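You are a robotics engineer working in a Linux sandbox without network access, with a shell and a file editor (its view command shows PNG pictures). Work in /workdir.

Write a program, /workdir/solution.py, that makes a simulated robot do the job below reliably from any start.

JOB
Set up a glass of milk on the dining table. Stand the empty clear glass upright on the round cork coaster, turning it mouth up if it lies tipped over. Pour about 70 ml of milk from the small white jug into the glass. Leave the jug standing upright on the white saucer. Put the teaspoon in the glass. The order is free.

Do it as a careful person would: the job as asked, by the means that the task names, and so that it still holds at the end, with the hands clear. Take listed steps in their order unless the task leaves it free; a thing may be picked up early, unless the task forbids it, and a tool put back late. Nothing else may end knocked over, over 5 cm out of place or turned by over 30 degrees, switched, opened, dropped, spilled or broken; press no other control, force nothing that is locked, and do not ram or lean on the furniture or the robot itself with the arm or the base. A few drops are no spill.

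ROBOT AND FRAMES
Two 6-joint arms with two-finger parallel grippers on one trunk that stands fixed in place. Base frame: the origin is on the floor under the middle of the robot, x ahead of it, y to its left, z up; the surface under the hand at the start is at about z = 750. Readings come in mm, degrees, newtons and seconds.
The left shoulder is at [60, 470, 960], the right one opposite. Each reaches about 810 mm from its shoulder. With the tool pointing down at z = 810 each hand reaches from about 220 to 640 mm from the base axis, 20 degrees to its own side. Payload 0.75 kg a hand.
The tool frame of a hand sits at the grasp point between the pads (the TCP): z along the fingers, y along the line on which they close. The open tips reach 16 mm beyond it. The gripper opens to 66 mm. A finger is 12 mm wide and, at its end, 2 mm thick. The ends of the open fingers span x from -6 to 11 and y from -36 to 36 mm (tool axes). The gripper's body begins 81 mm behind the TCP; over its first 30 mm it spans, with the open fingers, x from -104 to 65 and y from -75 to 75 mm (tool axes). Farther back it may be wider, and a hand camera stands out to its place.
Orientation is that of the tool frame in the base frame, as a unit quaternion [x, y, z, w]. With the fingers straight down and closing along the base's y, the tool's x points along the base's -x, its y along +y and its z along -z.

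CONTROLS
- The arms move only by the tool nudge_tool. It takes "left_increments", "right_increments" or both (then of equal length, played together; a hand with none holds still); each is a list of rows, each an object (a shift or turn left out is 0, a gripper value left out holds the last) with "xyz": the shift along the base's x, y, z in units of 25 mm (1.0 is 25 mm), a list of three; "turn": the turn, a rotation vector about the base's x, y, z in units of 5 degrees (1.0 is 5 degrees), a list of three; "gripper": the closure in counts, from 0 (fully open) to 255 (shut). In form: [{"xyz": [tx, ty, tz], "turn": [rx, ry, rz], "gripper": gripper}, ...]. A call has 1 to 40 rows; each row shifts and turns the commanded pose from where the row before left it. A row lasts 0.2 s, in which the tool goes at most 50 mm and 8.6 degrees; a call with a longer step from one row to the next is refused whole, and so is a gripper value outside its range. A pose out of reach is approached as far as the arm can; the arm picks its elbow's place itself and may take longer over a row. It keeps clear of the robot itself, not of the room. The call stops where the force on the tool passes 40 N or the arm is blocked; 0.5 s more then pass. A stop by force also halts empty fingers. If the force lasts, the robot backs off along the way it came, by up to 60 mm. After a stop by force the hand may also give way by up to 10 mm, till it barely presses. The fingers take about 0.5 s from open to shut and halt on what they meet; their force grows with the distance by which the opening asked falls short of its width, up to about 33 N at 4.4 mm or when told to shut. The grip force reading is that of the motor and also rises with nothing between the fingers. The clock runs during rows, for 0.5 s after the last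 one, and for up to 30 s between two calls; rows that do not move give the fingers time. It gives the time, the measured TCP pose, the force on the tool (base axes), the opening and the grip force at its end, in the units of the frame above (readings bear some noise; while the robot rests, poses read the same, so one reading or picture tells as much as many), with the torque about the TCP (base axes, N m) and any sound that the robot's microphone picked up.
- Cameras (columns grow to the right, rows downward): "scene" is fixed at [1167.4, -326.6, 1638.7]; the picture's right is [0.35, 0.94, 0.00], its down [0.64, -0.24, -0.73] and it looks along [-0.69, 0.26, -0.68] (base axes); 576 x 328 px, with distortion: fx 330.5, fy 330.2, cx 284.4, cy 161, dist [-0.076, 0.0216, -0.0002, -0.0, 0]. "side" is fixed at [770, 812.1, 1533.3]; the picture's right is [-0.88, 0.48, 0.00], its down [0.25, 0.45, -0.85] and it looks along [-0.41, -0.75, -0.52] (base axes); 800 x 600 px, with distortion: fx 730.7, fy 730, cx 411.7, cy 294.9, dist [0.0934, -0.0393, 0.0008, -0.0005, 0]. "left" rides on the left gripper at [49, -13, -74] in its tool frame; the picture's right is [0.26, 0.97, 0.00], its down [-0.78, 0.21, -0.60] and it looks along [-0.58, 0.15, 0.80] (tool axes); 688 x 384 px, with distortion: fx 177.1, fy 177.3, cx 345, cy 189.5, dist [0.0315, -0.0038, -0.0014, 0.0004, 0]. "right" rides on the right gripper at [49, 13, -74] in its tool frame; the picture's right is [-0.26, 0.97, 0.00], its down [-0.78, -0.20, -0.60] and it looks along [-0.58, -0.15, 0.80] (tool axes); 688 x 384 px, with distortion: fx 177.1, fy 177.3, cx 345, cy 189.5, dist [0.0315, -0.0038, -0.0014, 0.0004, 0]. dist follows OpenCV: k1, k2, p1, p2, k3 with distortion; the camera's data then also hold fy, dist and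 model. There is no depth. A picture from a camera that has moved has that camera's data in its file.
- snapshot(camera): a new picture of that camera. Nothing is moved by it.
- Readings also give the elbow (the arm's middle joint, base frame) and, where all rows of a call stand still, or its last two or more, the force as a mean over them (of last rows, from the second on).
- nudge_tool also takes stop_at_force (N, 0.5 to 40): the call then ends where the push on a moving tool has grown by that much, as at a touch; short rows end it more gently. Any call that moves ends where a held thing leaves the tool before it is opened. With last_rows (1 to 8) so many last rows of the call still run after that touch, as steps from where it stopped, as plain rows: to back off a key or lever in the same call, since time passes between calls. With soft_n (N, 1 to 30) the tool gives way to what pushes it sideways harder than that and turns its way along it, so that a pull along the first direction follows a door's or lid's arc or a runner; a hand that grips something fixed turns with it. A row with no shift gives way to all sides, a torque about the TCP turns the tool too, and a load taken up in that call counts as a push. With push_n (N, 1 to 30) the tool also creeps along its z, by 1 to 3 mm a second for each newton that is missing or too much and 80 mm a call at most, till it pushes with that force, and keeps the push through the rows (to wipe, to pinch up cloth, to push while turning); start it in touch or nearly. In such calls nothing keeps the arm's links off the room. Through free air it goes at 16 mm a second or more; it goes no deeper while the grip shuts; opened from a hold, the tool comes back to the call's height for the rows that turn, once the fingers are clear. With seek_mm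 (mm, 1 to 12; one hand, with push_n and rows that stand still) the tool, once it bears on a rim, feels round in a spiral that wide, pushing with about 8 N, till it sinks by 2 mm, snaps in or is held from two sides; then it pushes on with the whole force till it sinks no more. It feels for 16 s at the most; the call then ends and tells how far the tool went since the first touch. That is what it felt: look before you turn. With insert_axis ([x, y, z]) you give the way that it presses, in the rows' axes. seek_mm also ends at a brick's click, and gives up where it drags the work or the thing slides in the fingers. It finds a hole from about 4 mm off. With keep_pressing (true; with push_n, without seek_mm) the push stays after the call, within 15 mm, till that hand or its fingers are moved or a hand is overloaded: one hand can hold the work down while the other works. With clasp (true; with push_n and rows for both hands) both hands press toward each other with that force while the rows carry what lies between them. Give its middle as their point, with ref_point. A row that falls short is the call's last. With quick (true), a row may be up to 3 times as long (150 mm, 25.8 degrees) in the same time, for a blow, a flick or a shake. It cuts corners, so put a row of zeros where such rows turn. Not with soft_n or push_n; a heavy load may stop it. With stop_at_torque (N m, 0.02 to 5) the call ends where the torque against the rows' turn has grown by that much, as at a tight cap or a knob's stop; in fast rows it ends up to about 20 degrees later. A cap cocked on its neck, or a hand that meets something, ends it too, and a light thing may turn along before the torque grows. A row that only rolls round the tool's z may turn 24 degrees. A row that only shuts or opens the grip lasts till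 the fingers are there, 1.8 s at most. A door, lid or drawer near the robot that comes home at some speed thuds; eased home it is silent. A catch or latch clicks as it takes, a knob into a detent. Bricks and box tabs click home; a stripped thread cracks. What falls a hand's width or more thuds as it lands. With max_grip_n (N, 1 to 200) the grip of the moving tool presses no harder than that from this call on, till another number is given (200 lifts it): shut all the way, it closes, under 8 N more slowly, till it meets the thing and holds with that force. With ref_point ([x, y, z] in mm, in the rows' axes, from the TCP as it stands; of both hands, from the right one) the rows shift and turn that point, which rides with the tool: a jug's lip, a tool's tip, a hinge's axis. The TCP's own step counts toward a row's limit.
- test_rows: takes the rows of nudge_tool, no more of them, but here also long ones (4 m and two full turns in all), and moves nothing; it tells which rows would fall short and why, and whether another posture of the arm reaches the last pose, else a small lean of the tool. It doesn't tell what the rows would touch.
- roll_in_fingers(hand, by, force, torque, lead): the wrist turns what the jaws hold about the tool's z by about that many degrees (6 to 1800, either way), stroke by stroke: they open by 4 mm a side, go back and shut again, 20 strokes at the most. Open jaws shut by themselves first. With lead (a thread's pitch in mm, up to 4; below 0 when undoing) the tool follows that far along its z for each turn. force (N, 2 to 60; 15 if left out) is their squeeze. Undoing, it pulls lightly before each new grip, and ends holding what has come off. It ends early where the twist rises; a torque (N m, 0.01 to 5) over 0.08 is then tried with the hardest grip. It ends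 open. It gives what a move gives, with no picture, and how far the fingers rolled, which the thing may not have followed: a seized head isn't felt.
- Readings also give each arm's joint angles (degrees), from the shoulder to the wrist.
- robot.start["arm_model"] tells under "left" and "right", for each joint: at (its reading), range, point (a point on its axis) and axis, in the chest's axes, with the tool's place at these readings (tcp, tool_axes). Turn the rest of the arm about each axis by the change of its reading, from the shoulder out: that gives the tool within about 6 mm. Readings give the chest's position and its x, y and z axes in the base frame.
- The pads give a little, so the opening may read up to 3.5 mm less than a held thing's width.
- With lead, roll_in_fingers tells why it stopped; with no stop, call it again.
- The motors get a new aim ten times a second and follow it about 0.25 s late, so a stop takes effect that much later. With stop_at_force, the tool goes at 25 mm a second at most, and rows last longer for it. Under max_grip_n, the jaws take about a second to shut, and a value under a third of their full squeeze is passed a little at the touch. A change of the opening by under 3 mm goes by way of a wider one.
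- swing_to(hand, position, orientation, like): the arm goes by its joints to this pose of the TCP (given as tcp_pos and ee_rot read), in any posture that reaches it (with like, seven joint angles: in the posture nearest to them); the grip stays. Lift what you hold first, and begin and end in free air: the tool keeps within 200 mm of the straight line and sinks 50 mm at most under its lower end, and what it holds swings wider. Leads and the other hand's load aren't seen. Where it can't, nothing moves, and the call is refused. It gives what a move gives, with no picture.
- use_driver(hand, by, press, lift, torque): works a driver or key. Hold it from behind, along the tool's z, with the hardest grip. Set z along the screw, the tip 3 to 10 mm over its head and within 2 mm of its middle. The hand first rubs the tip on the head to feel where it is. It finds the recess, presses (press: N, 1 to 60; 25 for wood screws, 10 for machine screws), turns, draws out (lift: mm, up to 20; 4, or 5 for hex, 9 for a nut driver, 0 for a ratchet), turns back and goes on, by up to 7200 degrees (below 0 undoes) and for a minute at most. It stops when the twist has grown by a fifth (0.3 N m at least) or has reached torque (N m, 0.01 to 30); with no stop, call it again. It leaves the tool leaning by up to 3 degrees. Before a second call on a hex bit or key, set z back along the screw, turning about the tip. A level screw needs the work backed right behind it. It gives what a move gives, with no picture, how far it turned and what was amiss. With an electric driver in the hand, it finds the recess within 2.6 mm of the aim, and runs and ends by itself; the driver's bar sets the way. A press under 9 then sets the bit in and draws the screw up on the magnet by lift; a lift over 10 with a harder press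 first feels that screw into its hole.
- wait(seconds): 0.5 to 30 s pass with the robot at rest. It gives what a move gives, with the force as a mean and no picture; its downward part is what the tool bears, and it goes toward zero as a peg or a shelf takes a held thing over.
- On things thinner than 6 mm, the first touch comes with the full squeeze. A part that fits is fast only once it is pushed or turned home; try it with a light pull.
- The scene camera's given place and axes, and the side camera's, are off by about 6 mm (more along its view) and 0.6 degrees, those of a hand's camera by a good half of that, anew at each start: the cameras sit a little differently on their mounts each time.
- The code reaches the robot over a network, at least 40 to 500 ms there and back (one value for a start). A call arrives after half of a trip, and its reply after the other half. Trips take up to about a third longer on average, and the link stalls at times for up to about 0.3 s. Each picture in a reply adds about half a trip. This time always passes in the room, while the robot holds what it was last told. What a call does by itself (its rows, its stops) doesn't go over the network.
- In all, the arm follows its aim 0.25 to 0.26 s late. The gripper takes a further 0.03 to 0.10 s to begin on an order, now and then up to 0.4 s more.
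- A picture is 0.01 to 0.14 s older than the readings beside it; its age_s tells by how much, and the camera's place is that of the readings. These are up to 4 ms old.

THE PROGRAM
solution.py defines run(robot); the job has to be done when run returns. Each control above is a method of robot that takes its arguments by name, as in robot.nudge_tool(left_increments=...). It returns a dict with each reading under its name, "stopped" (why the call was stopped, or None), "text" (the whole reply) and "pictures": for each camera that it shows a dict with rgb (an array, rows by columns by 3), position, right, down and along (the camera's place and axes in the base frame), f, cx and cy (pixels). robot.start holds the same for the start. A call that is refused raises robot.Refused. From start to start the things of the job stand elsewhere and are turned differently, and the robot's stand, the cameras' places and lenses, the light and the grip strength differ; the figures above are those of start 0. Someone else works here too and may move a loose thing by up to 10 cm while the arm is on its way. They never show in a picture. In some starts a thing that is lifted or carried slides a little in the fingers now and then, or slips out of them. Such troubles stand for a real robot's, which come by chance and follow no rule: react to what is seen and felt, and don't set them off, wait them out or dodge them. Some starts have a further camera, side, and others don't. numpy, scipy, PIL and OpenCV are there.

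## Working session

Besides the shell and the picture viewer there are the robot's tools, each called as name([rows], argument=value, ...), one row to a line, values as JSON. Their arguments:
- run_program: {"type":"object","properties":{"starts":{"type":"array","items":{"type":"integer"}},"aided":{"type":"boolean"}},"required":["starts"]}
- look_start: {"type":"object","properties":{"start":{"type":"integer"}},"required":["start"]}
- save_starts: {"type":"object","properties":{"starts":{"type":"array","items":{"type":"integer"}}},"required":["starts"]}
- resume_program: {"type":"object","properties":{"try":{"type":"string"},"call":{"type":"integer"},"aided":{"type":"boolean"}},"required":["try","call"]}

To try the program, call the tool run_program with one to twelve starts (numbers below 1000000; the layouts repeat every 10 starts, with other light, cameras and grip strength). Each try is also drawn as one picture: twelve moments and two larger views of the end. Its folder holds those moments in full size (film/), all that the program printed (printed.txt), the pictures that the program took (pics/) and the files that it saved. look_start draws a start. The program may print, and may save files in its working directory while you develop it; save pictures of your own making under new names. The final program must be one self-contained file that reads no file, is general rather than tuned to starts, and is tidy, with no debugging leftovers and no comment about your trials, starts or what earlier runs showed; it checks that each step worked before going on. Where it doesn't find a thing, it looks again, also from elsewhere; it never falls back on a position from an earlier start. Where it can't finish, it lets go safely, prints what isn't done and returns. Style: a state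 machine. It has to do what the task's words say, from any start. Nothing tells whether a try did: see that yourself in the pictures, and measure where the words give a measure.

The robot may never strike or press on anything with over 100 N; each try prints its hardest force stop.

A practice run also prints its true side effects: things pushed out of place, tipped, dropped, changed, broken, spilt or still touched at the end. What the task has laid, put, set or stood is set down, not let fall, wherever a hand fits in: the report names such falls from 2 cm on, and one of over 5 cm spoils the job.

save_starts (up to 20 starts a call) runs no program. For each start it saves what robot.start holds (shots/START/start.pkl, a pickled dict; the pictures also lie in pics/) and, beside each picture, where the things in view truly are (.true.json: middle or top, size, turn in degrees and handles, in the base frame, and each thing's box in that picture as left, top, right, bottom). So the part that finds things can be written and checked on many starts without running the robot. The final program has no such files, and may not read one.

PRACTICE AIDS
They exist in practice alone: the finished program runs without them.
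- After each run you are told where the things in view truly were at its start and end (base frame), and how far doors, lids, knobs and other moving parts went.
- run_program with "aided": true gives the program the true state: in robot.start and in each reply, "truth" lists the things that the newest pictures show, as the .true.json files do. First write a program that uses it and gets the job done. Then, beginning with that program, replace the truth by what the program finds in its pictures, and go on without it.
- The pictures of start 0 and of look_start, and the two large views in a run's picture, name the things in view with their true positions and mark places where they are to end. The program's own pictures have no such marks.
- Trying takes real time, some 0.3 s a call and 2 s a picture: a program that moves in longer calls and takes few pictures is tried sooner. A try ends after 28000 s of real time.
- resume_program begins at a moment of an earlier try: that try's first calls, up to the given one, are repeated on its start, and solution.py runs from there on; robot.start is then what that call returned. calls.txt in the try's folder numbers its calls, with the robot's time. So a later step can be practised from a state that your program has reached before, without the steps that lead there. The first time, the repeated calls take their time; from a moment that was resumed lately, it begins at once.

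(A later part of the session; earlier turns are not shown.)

View /workdir/viz/b.png

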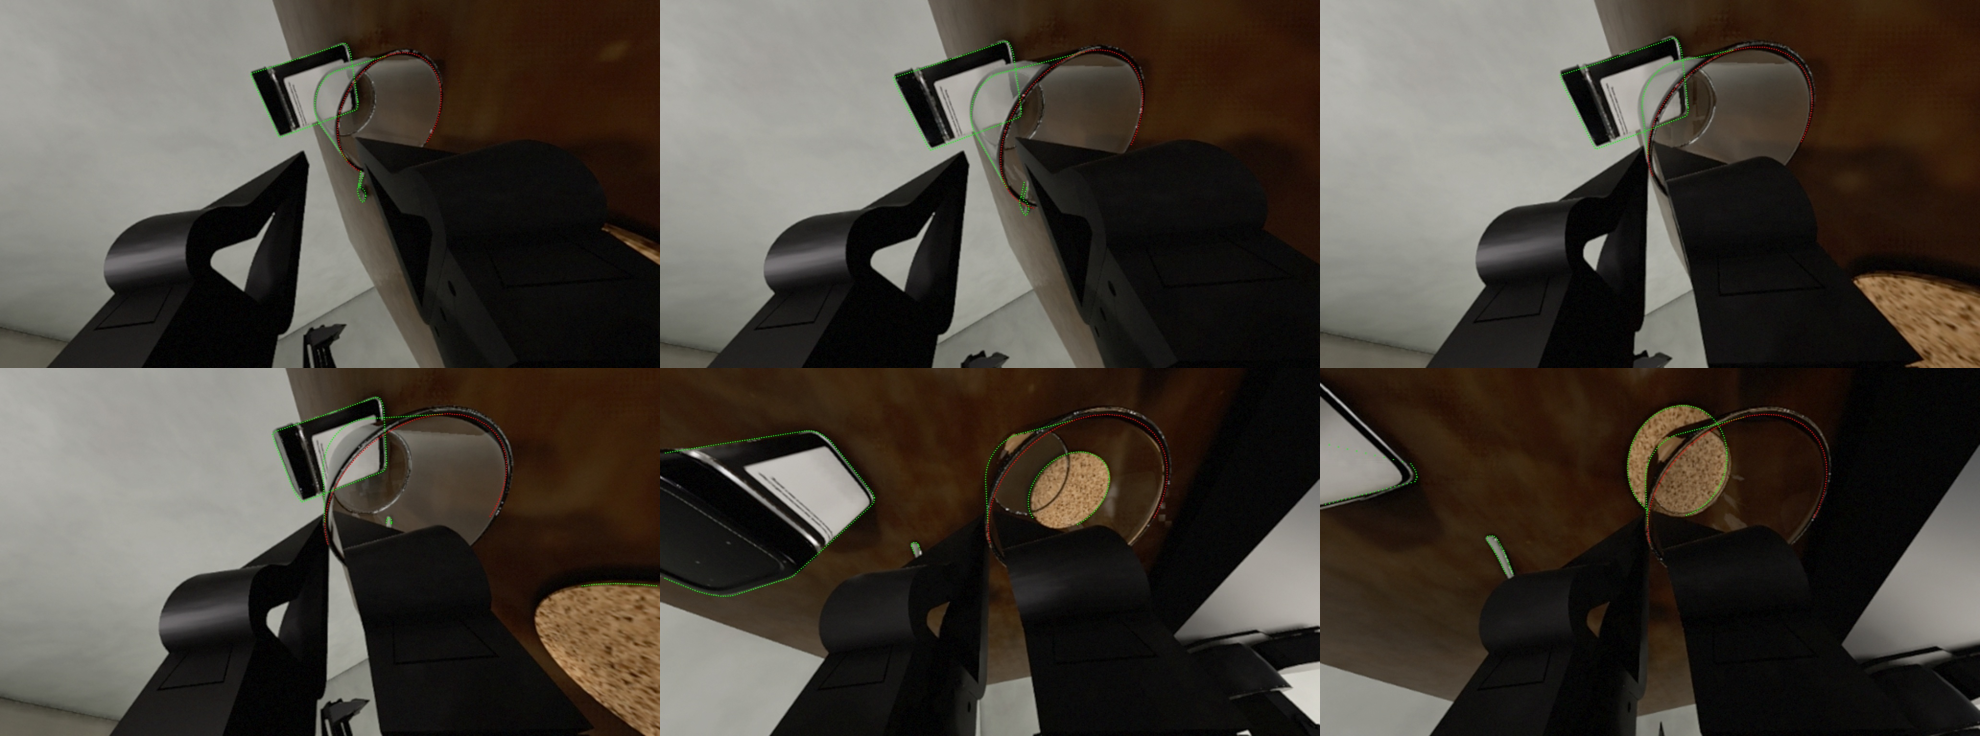

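```bash
cd /workdir && ls && cat src/a_base.py src/b_arm.py
```

```text
dev
mk.sh
mont.py
pics
runs
shots
solution.py
src
start0
viz
import itertools
import time

import cv2
import numpy as np
from scipy import ndimage
from scipy.optimize import least_squares
from scipy.spatial import ConvexHull
from scipy.spatial.transform import Rotation

UP = np.array([0.0, 0.0, 1.0])
TABLE = 750.0


class Setback(Exception):
    """A step did not turn out as planned."""


# ---------------------------------------------------------------- geometry

def unit(v):
    v = np.asarray(v, float)
    return v / np.maximum(np.linalg.norm(v, axis=-1, keepdims=True), 1e-9)


def wrap(degrees):
    return (degrees + 180.0) % 360.0 - 180.0


def heading(v):
    return np.degrees(np.arctan2(v[1], v[0]))


def towards(degrees):
    return np.array([np.cos(np.radians(degrees)), np.sin(np.radians(degrees)), 0.0])


def apart(a, b):
    """Level distance between two points."""
    return float(np.hypot(a[0] - b[0], a[1] - b[1]))


def turn(vector):
    """Rotation matrix of a rotation vector in degrees."""
    return cv2.Rodrigues(np.radians(np.asarray(vector, float)))[0]


def turn_vector(matrix):
    return Rotation.from_matrix(matrix).as_rotvec(degrees=True)


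def rot_x(degrees):
    return turn([degrees, 0.0, 0.0])


def rot_y(degrees):
    return turn([0.0, degrees, 0.0])


def rot_z(degrees):
    return turn([0.0, 0.0, degrees])


def pointing(yaw, lean=0.0, roll=0.0):
    """Tool orientation whose z leans from straight down towards the heading yaw."""
    return rot_z(yaw) @ rot_y(180.0 - lean) @ rot_z(roll)


class Pose:
    """A rigid placement: position p in mm and rotation matrix R."""

    def __init__(self, p=(0.0, 0.0, 0.0), R=None):
        self.p = np.array(p, float)
        self.R = np.eye(3) if R is None else R

    def __matmul__(self, other):
        return Pose(self.p + self.R @ other.p, self.R @ other.R)

    def __call__(self, points):
        return np.asarray(points, float) @ self.R.T + self.p

    def inverse(self):
        return Pose(-self.R.T @ self.p, self.R.T)

    def shifted(self, shift):
        return Pose(self.p + shift, self.R)

    def turned(self, vector, about=None):
        about = self.p if about is None else about
        R = turn(vector)
        return Pose(about + R @ (self.p - about), R @ self.R)

    def nudged(self, twist):
        """The pose after a shift and a turn about its own origin, six numbers in all."""
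        return Pose(self.p + twist[:3], turn(twist[3:]) @ self.R)

    def twist_to(self, other):
        return np.r_[other.p - self.p, turn_vector(other.R @ self.R.T)]

    def gap(self, other):
        """Distance in mm and angle in degrees to another pose."""
        twist = self.twist_to(other)
        return np.linalg.norm(twist[:3]), np.linalg.norm(twist[3:])

    def line_to(self, other, step=20.0, angle=5.0):
        """Evenly spaced poses up to and including the other one."""
        length, sweep = self.gap(other)
        count = int(np.ceil(max(length / step, sweep / angle, 1.0)))
        twist = self.twist_to(other)
        return [self.nudged(twist * k / count) for k in range(1, count + 1)]

    @property
    def yaw(self):
        return heading(self.R[:, 0])

    @property
    def tilt(self):
        return np.degrees(np.arccos(np.clip(self.R[2, 2], -1.0, 1.0)))


def ring(radius, z, count=36):
    angle = np.linspace(0.0, 2 * np.pi, count, endpoint=False)
    return np.c_[radius * np.cos(angle), radius * np.sin(angle), np.full(count, float(z))]


def loft(sections):
    """The convex pieces between successive sections of a shape."""
    return [np.vstack(pair) for pair in zip(sections, sections[1:])]


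# ---------------------------------------------------------------- arms

UPPER_ARM = np.array([60.0, 0.0, 300.0])
FOREARM, HAND_LENGTH, WRIST_REACH = 300.0, 200.0, 598.0
JOINT_LOW = np.array([-168.0, -98.0, 10.0, -166.0, 14.0, -166.0])
JOINT_HIGH = np.array([168.0, 66.0, 168.0, 166.0, 121.0, 166.0])
FULL_OPENING = 66.0


class Arm:
    """One arm in terms of its readings: kinematics, and moves that allow for the play of its joints."""

    def __init__(self, robot, side):
        self.robot, self.side = robot, side
        self.sign = 1.0 if side == 'right' else -1.0
        self.shoulder = np.array([60.0, -470.0 * self.sign, 960.0])
        self.take(robot.start)
        self.aim, self.command, self.wanted = self.reading, self.q, self.q
        self.way, self.bias = np.zeros(6), np.zeros(6)

    def take(self, reply):
        """Keeps this arm's readings from a reply."""
        name = self.side + '_'
        self.reading = Pose(reply[name + 'tcp_pos'], Rotation.from_quat(reply[name + 'ee_rot']).as_matrix())
        self.width = reply[name + 'gripper_width']
        self.squeeze = reply[name + 'grasp_force']
        s = self.sign
        angles = np.delete(reply[name + 'joint angles'], 2) * [s, 1, 1, s, 1, s]
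        fine = self.joints(self.reading)
        self.q = fine if np.abs(fine - angles).max() < 2.0 else angles

    def chain(self, q):
        """Elbow, wrist, the six joint axes and the tool pose at these joint angles."""
        waist = rot_z(q[0])
        elbow = self.shoulder + waist @ rot_y(q[1]) @ UPPER_ARM
        forearm = waist @ rot_y(q[1] + q[2])
        wrist = elbow + FOREARM * forearm[:, 2]
        rolled = forearm @ rot_z(q[3])
        R = rolled @ rot_y(q[4]) @ rot_z(q[5])
        axes = np.array([UP, waist[:, 1], waist[:, 1], forearm[:, 2], rolled[:, 1], R[:, 2]])
        return elbow, wrist, axes, Pose(wrist + HAND_LENGTH * R[:, 2], R)

    def forward(self, q):
        return self.chain(q)[3]

    def joints(self, pose):
        """Joint angles for a tool pose, whether or not they are within reach."""
        w = pose.p - HAND_LENGTH * pose.R[:, 2] - self.shoulder
        upper, span = np.linalg.norm(UPPER_ARM), np.linalg.norm(w)
        kink = np.degrees(np.arctan2(UPPER_ARM[0], UPPER_ARM[2]))
        slope = np.degrees(np.arctan2(np.hypot(w[0], w[1]), w[2]))
        bend = (span ** 2 + np.array([1, -1]) * (upper ** 2 - FOREARM ** 2)) / (2 * span * np.array([upper, FOREARM]))
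        rise, drop = np.degrees(np.arccos(np.clip(bend, -1.0, 1.0)))
        M = (rot_z(heading(w)) @ rot_y(slope + drop)).T @ pose.R
        wrist = np.arctan2(M[1, 2], M[0, 2]), np.arccos(np.clip(M[2, 2], -1.0, 1.0)), np.arctan2(M[2, 1], -M[2, 0])
        return np.r_[heading(w), slope - rise - kink, rise + drop + kink, np.degrees(wrist)]

    def slack(self, q):
        """Degrees left to the nearest limit of a joint or of the reach; below zero beyond one."""
        straight = np.degrees(np.arctan2(UPPER_ARM[0], UPPER_ARM[2]) + 2 * np.arccos(WRIST_REACH / 606.0))
        return min((q - JOINT_LOW).min(), (JOINT_HIGH - q).min(), q[2] - straight)

    def play(self, q):
        """How far each joint's command has to swing before the joint reverses."""
        elbow, wrist, _, tool = self.chain(q)
        lever = apart(0.2 * elbow + 0.45 * wrist + 0.35 * tool.p, self.shoulder)
        return np.array([0.28, 0.55 + 0.0034 * lever, 0.72, 0.28, 0.4, 0.28])

    def run(self, path, grip=None, **options):
        """Sends the joints through a list of wanted readings, leading each one by its friction."""
        rows, before = [], self.q
        for q in path:
            step = q - self.wanted
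            self.way = np.where(np.abs(step) > 0.03, np.sign(step), self.way)
            self.wanted = q
            self.command = q + self.bias + self.way * self.play(q) / 2
            for pose in self.aim.line_to(self.forward(self.command), 45.0, 8.0):
                twist = self.aim.twist_to(pose)
                rows.append({'xyz': (twist[:3] / 25).tolist(), 'turn': (twist[3:] / 5).tolist()})
                self.aim = pose
        self.send(rows, grip, **options)
        self.learn(before)

    def learn(self, before):
        """Splits the lead of the command over the reading into friction and sag."""
        lead, half = self.command - self.q, self.play(self.q) / 2
        driven = np.abs(self.wanted - before) > 0.05
        bias = np.where(driven, lead - self.way * half, np.clip(self.bias, lead - half, lead + half))
        self.bias = np.clip(bias, -5.0, 5.0)

    def send(self, rows, grip=None, **options):
        if grip is not None:
            closure = int(round(np.clip(255 * (1 - grip / FULL_OPENING), 0, 255)))
            rows = [dict(row, gripper=closure) for row in rows]
        for first in range(0, len(rows), 40):
            try:
                reply = self.robot.nudge_tool(**{self.side + '_increments': rows[first:first + 40]}, **options)
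            except self.robot.Refused as refusal:
                raise Setback(f'the {self.side} arm refused a move: {refusal}')
            self.take(reply)
            if reply['stopped']:
                self.aim, self.command, self.wanted = self.reading, self.q, self.q
                self.way = np.zeros(6)
                raise Setback(f'the {self.side} arm was stopped: {reply["stopped"]}')

    def settle(self, within=1.0, tries=5):
        """Corrects the command until the reading is the wanted one; returns what is left, in mm."""
        goal = self.wanted
        for attempt in range(tries + 1):
            length, angle = self.reading.gap(self.forward(goal))
            miss = max(length, 1.2 * angle)
            if miss < within or attempt == tries:
                return miss
            if miss > 45.0:
                raise Setback(f'the {self.side} arm is held back')
            worth = np.abs(goal - self.q) > within * np.array([0.05, 0.06, 0.07, 0.2, 0.15, 0.3])
            self.wanted = np.where(worth, self.q, goal)
            self.run([goal])

    def grip(self, opening, **options):
        self.send([{'xyz': [0, 0, 0]}] * 3, opening, **options)
```

```bash
cd /workdir && cat src/c_shapes.py src/d_view.py
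```

```text
# ---------------------------------------------------------------- shapes, each in its own frame with z up

JUG_HEIGHTS = np.array([0, 5.9, 13.9, 21.8, 29.7, 37.7, 47.6, 57.5, 67.4, 75.3, 83.2, 91.2, 99.1])
JUG_RADII = np.array([27.3, 30.1, 32.9, 35.5, 37.4, 37.8, 36.5, 34.2, 31.7, 30.2, 29.9, 30.7, 31.4])
JUG_LIP = np.array([-39.5, 0.0, 99.1])
GLASS_HEIGHT, GLASS_RIM, GLASS_FOOT, GLASS_FLOOR, GLASS_WALL = 92.0, 38.6, 34.1, 12.0, 2.5
COASTER_RADIUS, COASTER_TOP = 49.2, 6.0
SAUCER_RADIUS, SAUCER_RIM, SAUCER_WELL = 75.3, 18.3, 6.0


def jug_parts():
    """The jug, with its handle along x and its spout opposite."""
    angle = np.r_[np.arange(-180, -60, 12), np.arange(-60, 60, 6), np.arange(60, 180, 12)]
    body = []
    for z, radius in zip(JUG_HEIGHTS, JUG_RADII):
        r = radius + 8.1 * max(0.0, (z - 75.2) / 23.9) ** 0.84 * np.exp(-(angle / 19.0) ** 2)
        body.append(np.c_[-r * np.cos(np.radians(angle)), r * np.sin(np.radians(angle)), np.full(len(r), z)])
    sweep = np.radians([122, 95, 70, 45, 20, -5, -30, -55, -80, -108])
    reach = np.array([27.8, 26.8, 28.0, 29.1, 28.9, 27.3, 25.0, 25.8, 30.0, 36.5])
    spine = np.c_[44 + reach * np.cos(sweep), 0 * sweep, 60 + reach * np.sin(sweep)]
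    across = np.cross(unit(np.gradient(spine, axis=0)), [0, 1, 0])
    oval = ring(1.0, 0.0, 12)
    oval = np.sign(oval) * np.abs(oval) ** 0.7
    handle = [p + 4.0 * oval[:, :1] * n + 6.7 * oval[:, 1:2] * [0, 1, 0] for p, n in zip(spine, across)]
    return loft(body) + loft(handle)


def spoon_parts(m=(46.3, 22.9, 14.5, 9.7, 0.0, 9.5, 3.2, 2.0, 3.2, 4.3, 4.6, 3.0, 13.0, 13.8, 8.6, 3.6, 3.2, 2.8, 2)):
    """The teaspoon as it lies, with its bowl towards x."""
    edge = ring(1.0, 0.0, 20) * [m[1], m[2], 0] + [m[0], 0, m[3]]
    edge[:, 2] += m[4] * (edge[:, 0] - m[0])
    bowl = np.vstack([edge, (edge - [m[0], 0, m[3]]) * 0.6 + [m[0], 0, m[3] - 0.75 * m[5]]])
    stations = zip((29, 10, -20, -50, -66, -70), m[6:12], m[12:18])
    return [bowl] + loft([np.array([[x, y, h] for y in (-w, w) for h in (z - m[18], z)]) for x, w, z in stations])


def tin_parts(m=(38.5, 37.5, 15, 116)):
    """The tea tin, a square box with round corners."""
    corner = ring(m[2], 0.0, 16) @ rot_z(11.25).T
    return loft([corner + np.sign(corner) * (half - m[2]) + z * UP for half, z in ((m[0], 0), (m[1], m[3]))])


FINGER_PARTS = [
    np.array([[x, y, z] for z, xs, ys in ((17.5, (-2, 11), (-1, 2.5)), (-55, (-25, 25.5), (4, 29)))
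              for x in xs for y in ys]),
    np.array([[x, y, z] for x, z in ((14, -30), (26, -46), (32, -52), (33.5, -59), (29, -68), (20, -95),
                                     (-28, -95), (-25, -55)) for y in (3, 27)])]
FINGER_PLANES = [ConvexHull(part).equations for part in FINGER_PARTS]
FINGER_EDGES = np.vstack([np.linspace([10.0, 1.4, 13.7], [19.3, 18.3, -30.0], 14),
                          np.linspace([-1.7, 0.3, 11.6], [-22.0, 5.4, -50.0], 14),
                          np.linspace([7.0, 0.0, 15.7], [1.9, 0.0, 15.1], 5)])


def both_fingers(points, width):
    """Points of one finger, placed for this opening and mirrored onto the other."""
    points = points + [0.0, width / 2, 0.0]
    return np.vstack([points, points * [1, -1, 1]])


# ---------------------------------------------------------------- pictures

def camera_pose(picture):
    u, _, v = np.linalg.svd(np.array([picture['right'], picture['down'], picture['along']], float).T)
    return Pose(picture['position'], u @ v)


class View:
    """One picture: its lens, its colour channels, and what hides parts of the room in it."""

    def __init__(self, picture, camera):
        self.camera, self.pose = camera, camera.eye
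        self.width = camera.width
        self.rgb = np.asarray(picture['rgb'])
        self.focal = np.array([picture['f'], picture.get('fy', picture['f'])])
        self.centre = np.array([picture['cx'], picture['cy']])
        self.dist = np.asarray(picture.get('dist', np.zeros(5)), float)
        rgb = self.rgb.astype(np.float32)
        self.channels = {'white': rgb.min(axis=2), 'red': rgb[..., 0], 'warm': rgb[..., 0] - 0.6 * rgb[..., 2],
                         'plain': 100 * (rgb[..., 2] + 6) / (np.maximum(rgb[..., 0], rgb[..., 2]) + 6)}

    def pixels(self, local):
        """Where points given in the camera's frame fall in the picture."""
        depth = np.maximum(local[..., 2], 1e-3)
        x, y = np.clip(local[..., 0] / depth, -2.6, 2.6), np.clip(local[..., 1] / depth, -2.0, 2.0)
        k1, k2, p1, p2, k3 = self.dist
        r2 = np.minimum(x * x + y * y, 6.0)
        gain = 1 + r2 * (k1 + r2 * (k2 + r2 * k3))
        bent = [x * gain + 2 * p1 * x * y + p2 * (r2 + 2 * x * x), y * gain + p1 * (r2 + 2 * y * y) + 2 * p2 * x * y]
        return np.stack(bent, axis=-1) * self.focal + self.centre

    def project(self, points):
        return self.pixels(self.pose.inverse()(points))

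    def on_level(self, pixels, z):
        """The points at height z that these pixels show."""
        matrix = np.array([[self.focal[0], 0, self.centre[0]], [0, self.focal[1], self.centre[1]], [0, 0, 1]])
        flat = cv2.undistortPoints(np.asarray(pixels, float).reshape(-1, 1, 2), matrix, self.dist)[:, 0]
        rays = np.c_[flat, np.ones(len(flat))] @ self.pose.R.T
        return self.pose.p + rays * ((z - self.pose.p[2]) / np.minimum(rays[:, 2:], -1e-3))

    def shows(self, local):
        """Which points of the camera's frame are in the picture and not behind the camera's own fingers."""
        pixels = self.pixels(local)
        limit = np.array(self.rgb.shape[1::-1]) - 4
        seen = (local[:, 2] > 15) & (pixels > 3).all(axis=1) & (pixels < limit).all(axis=1)
        if self.width is not None:
            seen[seen] = ~behind_fingers(self.camera.mount, local[seen], self.width)
        return seen

    def sample(self, channel, pixels):
        grid = pixels.astype(np.float32)
        values = cv2.remap(self.channels[channel], grid[..., 0], grid[..., 1], cv2.INTER_CUBIC,
                           borderMode=cv2.BORDER_REPLICATE)
        return np.maximum(values, 0.0)

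    def silhouette(self, parts, relative, spacing=2.5):
        """Points on the outline of a shape made of convex parts, with their outward normals in the picture."""
        points, normals, places, borders = [np.zeros((0, 3))], [np.zeros((0, 2))], [np.zeros((0, 2))], []
        for number, part in enumerate(parts):
            local = relative(part)
            if local[:, 2].min() < 10:
                continue
            pixels = self.pixels(local)
            corner = cv2.convexHull(pixels.astype(np.float32), returnPoints=False)[:, 0]
            if len(corner) < 3:
                continue
            after = np.roll(corner, -1)
            side = pixels[after] - pixels[corner]
            length = np.linalg.norm(side, axis=1) + 1e-9
            normal = np.c_[side[:, 1], -side[:, 0]] / length[:, None]
            run = np.r_[0, np.cumsum(length)]
            along = np.arange(spacing * (number * 0.618 % 1), min(run[-1], 3000), spacing)
            k = np.searchsorted(run, along, 'right') - 1
            share = (along - run[k]) / length[k]
            a, b = corner[k], after[k]
            in_depth = share * local[a, 2] / (share * local[a, 2] + (1 - share) * local[b, 2])
            points.append(part[a] + in_depth[:, None] * (part[b] - part[a]))
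            normals.append(normal[k])
            places.append(pixels[a] + share[:, None] * side[k])
            borders.append((normal, (normal * pixels[corner]).sum(axis=1)))
        points, normals, places = map(np.vstack, (points, normals, places))
        outer = np.ones(len(points), bool)
        for normal, offset in borders:
            outer[outer] = ((places + 0.6 * normals)[outer] @ normal.T - offset).max(axis=1) > 0
        return points[outer], normals[outer]

    def edges(self, channel, pixels, normals, reach):
        """Offset along each normal to the best edge that is bright inside, and its contrast.

        The channel 'line' stands for a thin dark line in place of an edge."""
        steps = np.arange(-reach - 2, reach + 2.01, 0.5)
        probes = pixels[:, None] + steps[:, None] * normals[:, None]
        if channel == 'line':
            profile = np.stack([self.sample('white', probes), self.sample('warm', probes)])
            answer = 2.5 * ndimage.gaussian_filter1d(profile, 2.0, order=2, mode='nearest')
        else:
            profile = self.sample(channel, probes)[None]
            answer = -ndimage.gaussian_filter1d(profile, 1.3, order=1, mode='nearest')
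        level = ndimage.uniform_filter1d(profile, 9, mode='nearest') + 15
        merit = (answer / level ** 0.5).max(axis=0) * np.exp(-0.5 * (steps / (1.2 * reach)) ** 2)
        k, row = np.argmax(merit[:, 4:-4], axis=1) + 4, np.arange(len(pixels))
        layer = np.argmax((answer / level ** 0.5)[:, row, k], axis=0)
        answer, level = answer[layer, row], level[layer, row]
        for _ in range(2):
            climb = 1 * (answer[row, k + 1] > answer[row, k]) - 1 * (answer[row, k - 1] > answer[row, k])
            k = np.clip(k + climb, 1, len(steps) - 2)
        a, b, c = answer[row, k - 1], answer[row, k], answer[row, k + 1]
        peak = np.clip(0.5 * (a - c) / np.minimum(a - 2 * b + c, -1e-6), -1, 1)
        return steps[k] + 0.5 * peak, b / level[row, k]


def behind_planes(origin, points, planes):
    """Which of the lines from origin to the points cross a convex body."""
    start = planes[:, :3] @ origin + planes[:, 3]
    rate = (points - origin) @ planes[:, :3].T
    cut = -start / np.where(np.abs(rate) < 1e-9, 1e-9, rate)
    return np.where(rate < 0, cut, 0).max(axis=1) < np.where(rate >= 0, cut, 1).min(axis=1)


def behind_fingers(mount, local, width):
    points, hidden = mount(local), np.zeros(len(local), bool)
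    for mirror, planes in itertools.product(([1, 1, 1], [1, -1, 1]), FINGER_PLANES):
        gap = [0.0, width / 2, 0.0]
        hidden |= behind_planes(mount.p * mirror - gap, points * mirror - gap, planes)
    return hidden


def fit_mount(mount, views):
    """The camera's true place on the hand, from the dark fingers' outline before a bright background."""
    fields = []
    for view in views:
        grey = cv2.resize(view.rgb.astype(np.float32).mean(axis=2), None, fx=3, fy=3, interpolation=cv2.INTER_CUBIC)
        dark = (grey < 0.56 * np.percentile(grey, 75)).astype(np.uint8)
        distance = cv2.distanceTransform(1 - dark, cv2.DIST_L2, 5) - cv2.distanceTransform(dark, cv2.DIST_L2, 5)
        fields.append(cv2.GaussianBlur(distance.astype(float), (0, 0), 1.5) / 3)

    def misfit(twist):
        back, misses = mount.nudged(twist).inverse(), []
        for view, field in zip(views, fields):
            pixels = 3 * view.pixels(back(both_fingers(FINGER_EDGES, view.width))) + 1
            misses.append(ndimage.map_coordinates(field, pixels.T[::-1], order=1, mode='nearest'))
        return np.concatenate(misses + [twist[:3] / 8, 1.5 * twist[3:]])

    twist = np.zeros(6)
    for scale in (10.0, 2.0, 0.5):
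        twist = least_squares(misfit, twist, loss='soft_l1', f_scale=scale).x
    return mount.nudged(twist), np.mean(np.abs(misfit(twist)) < 1.0)
```

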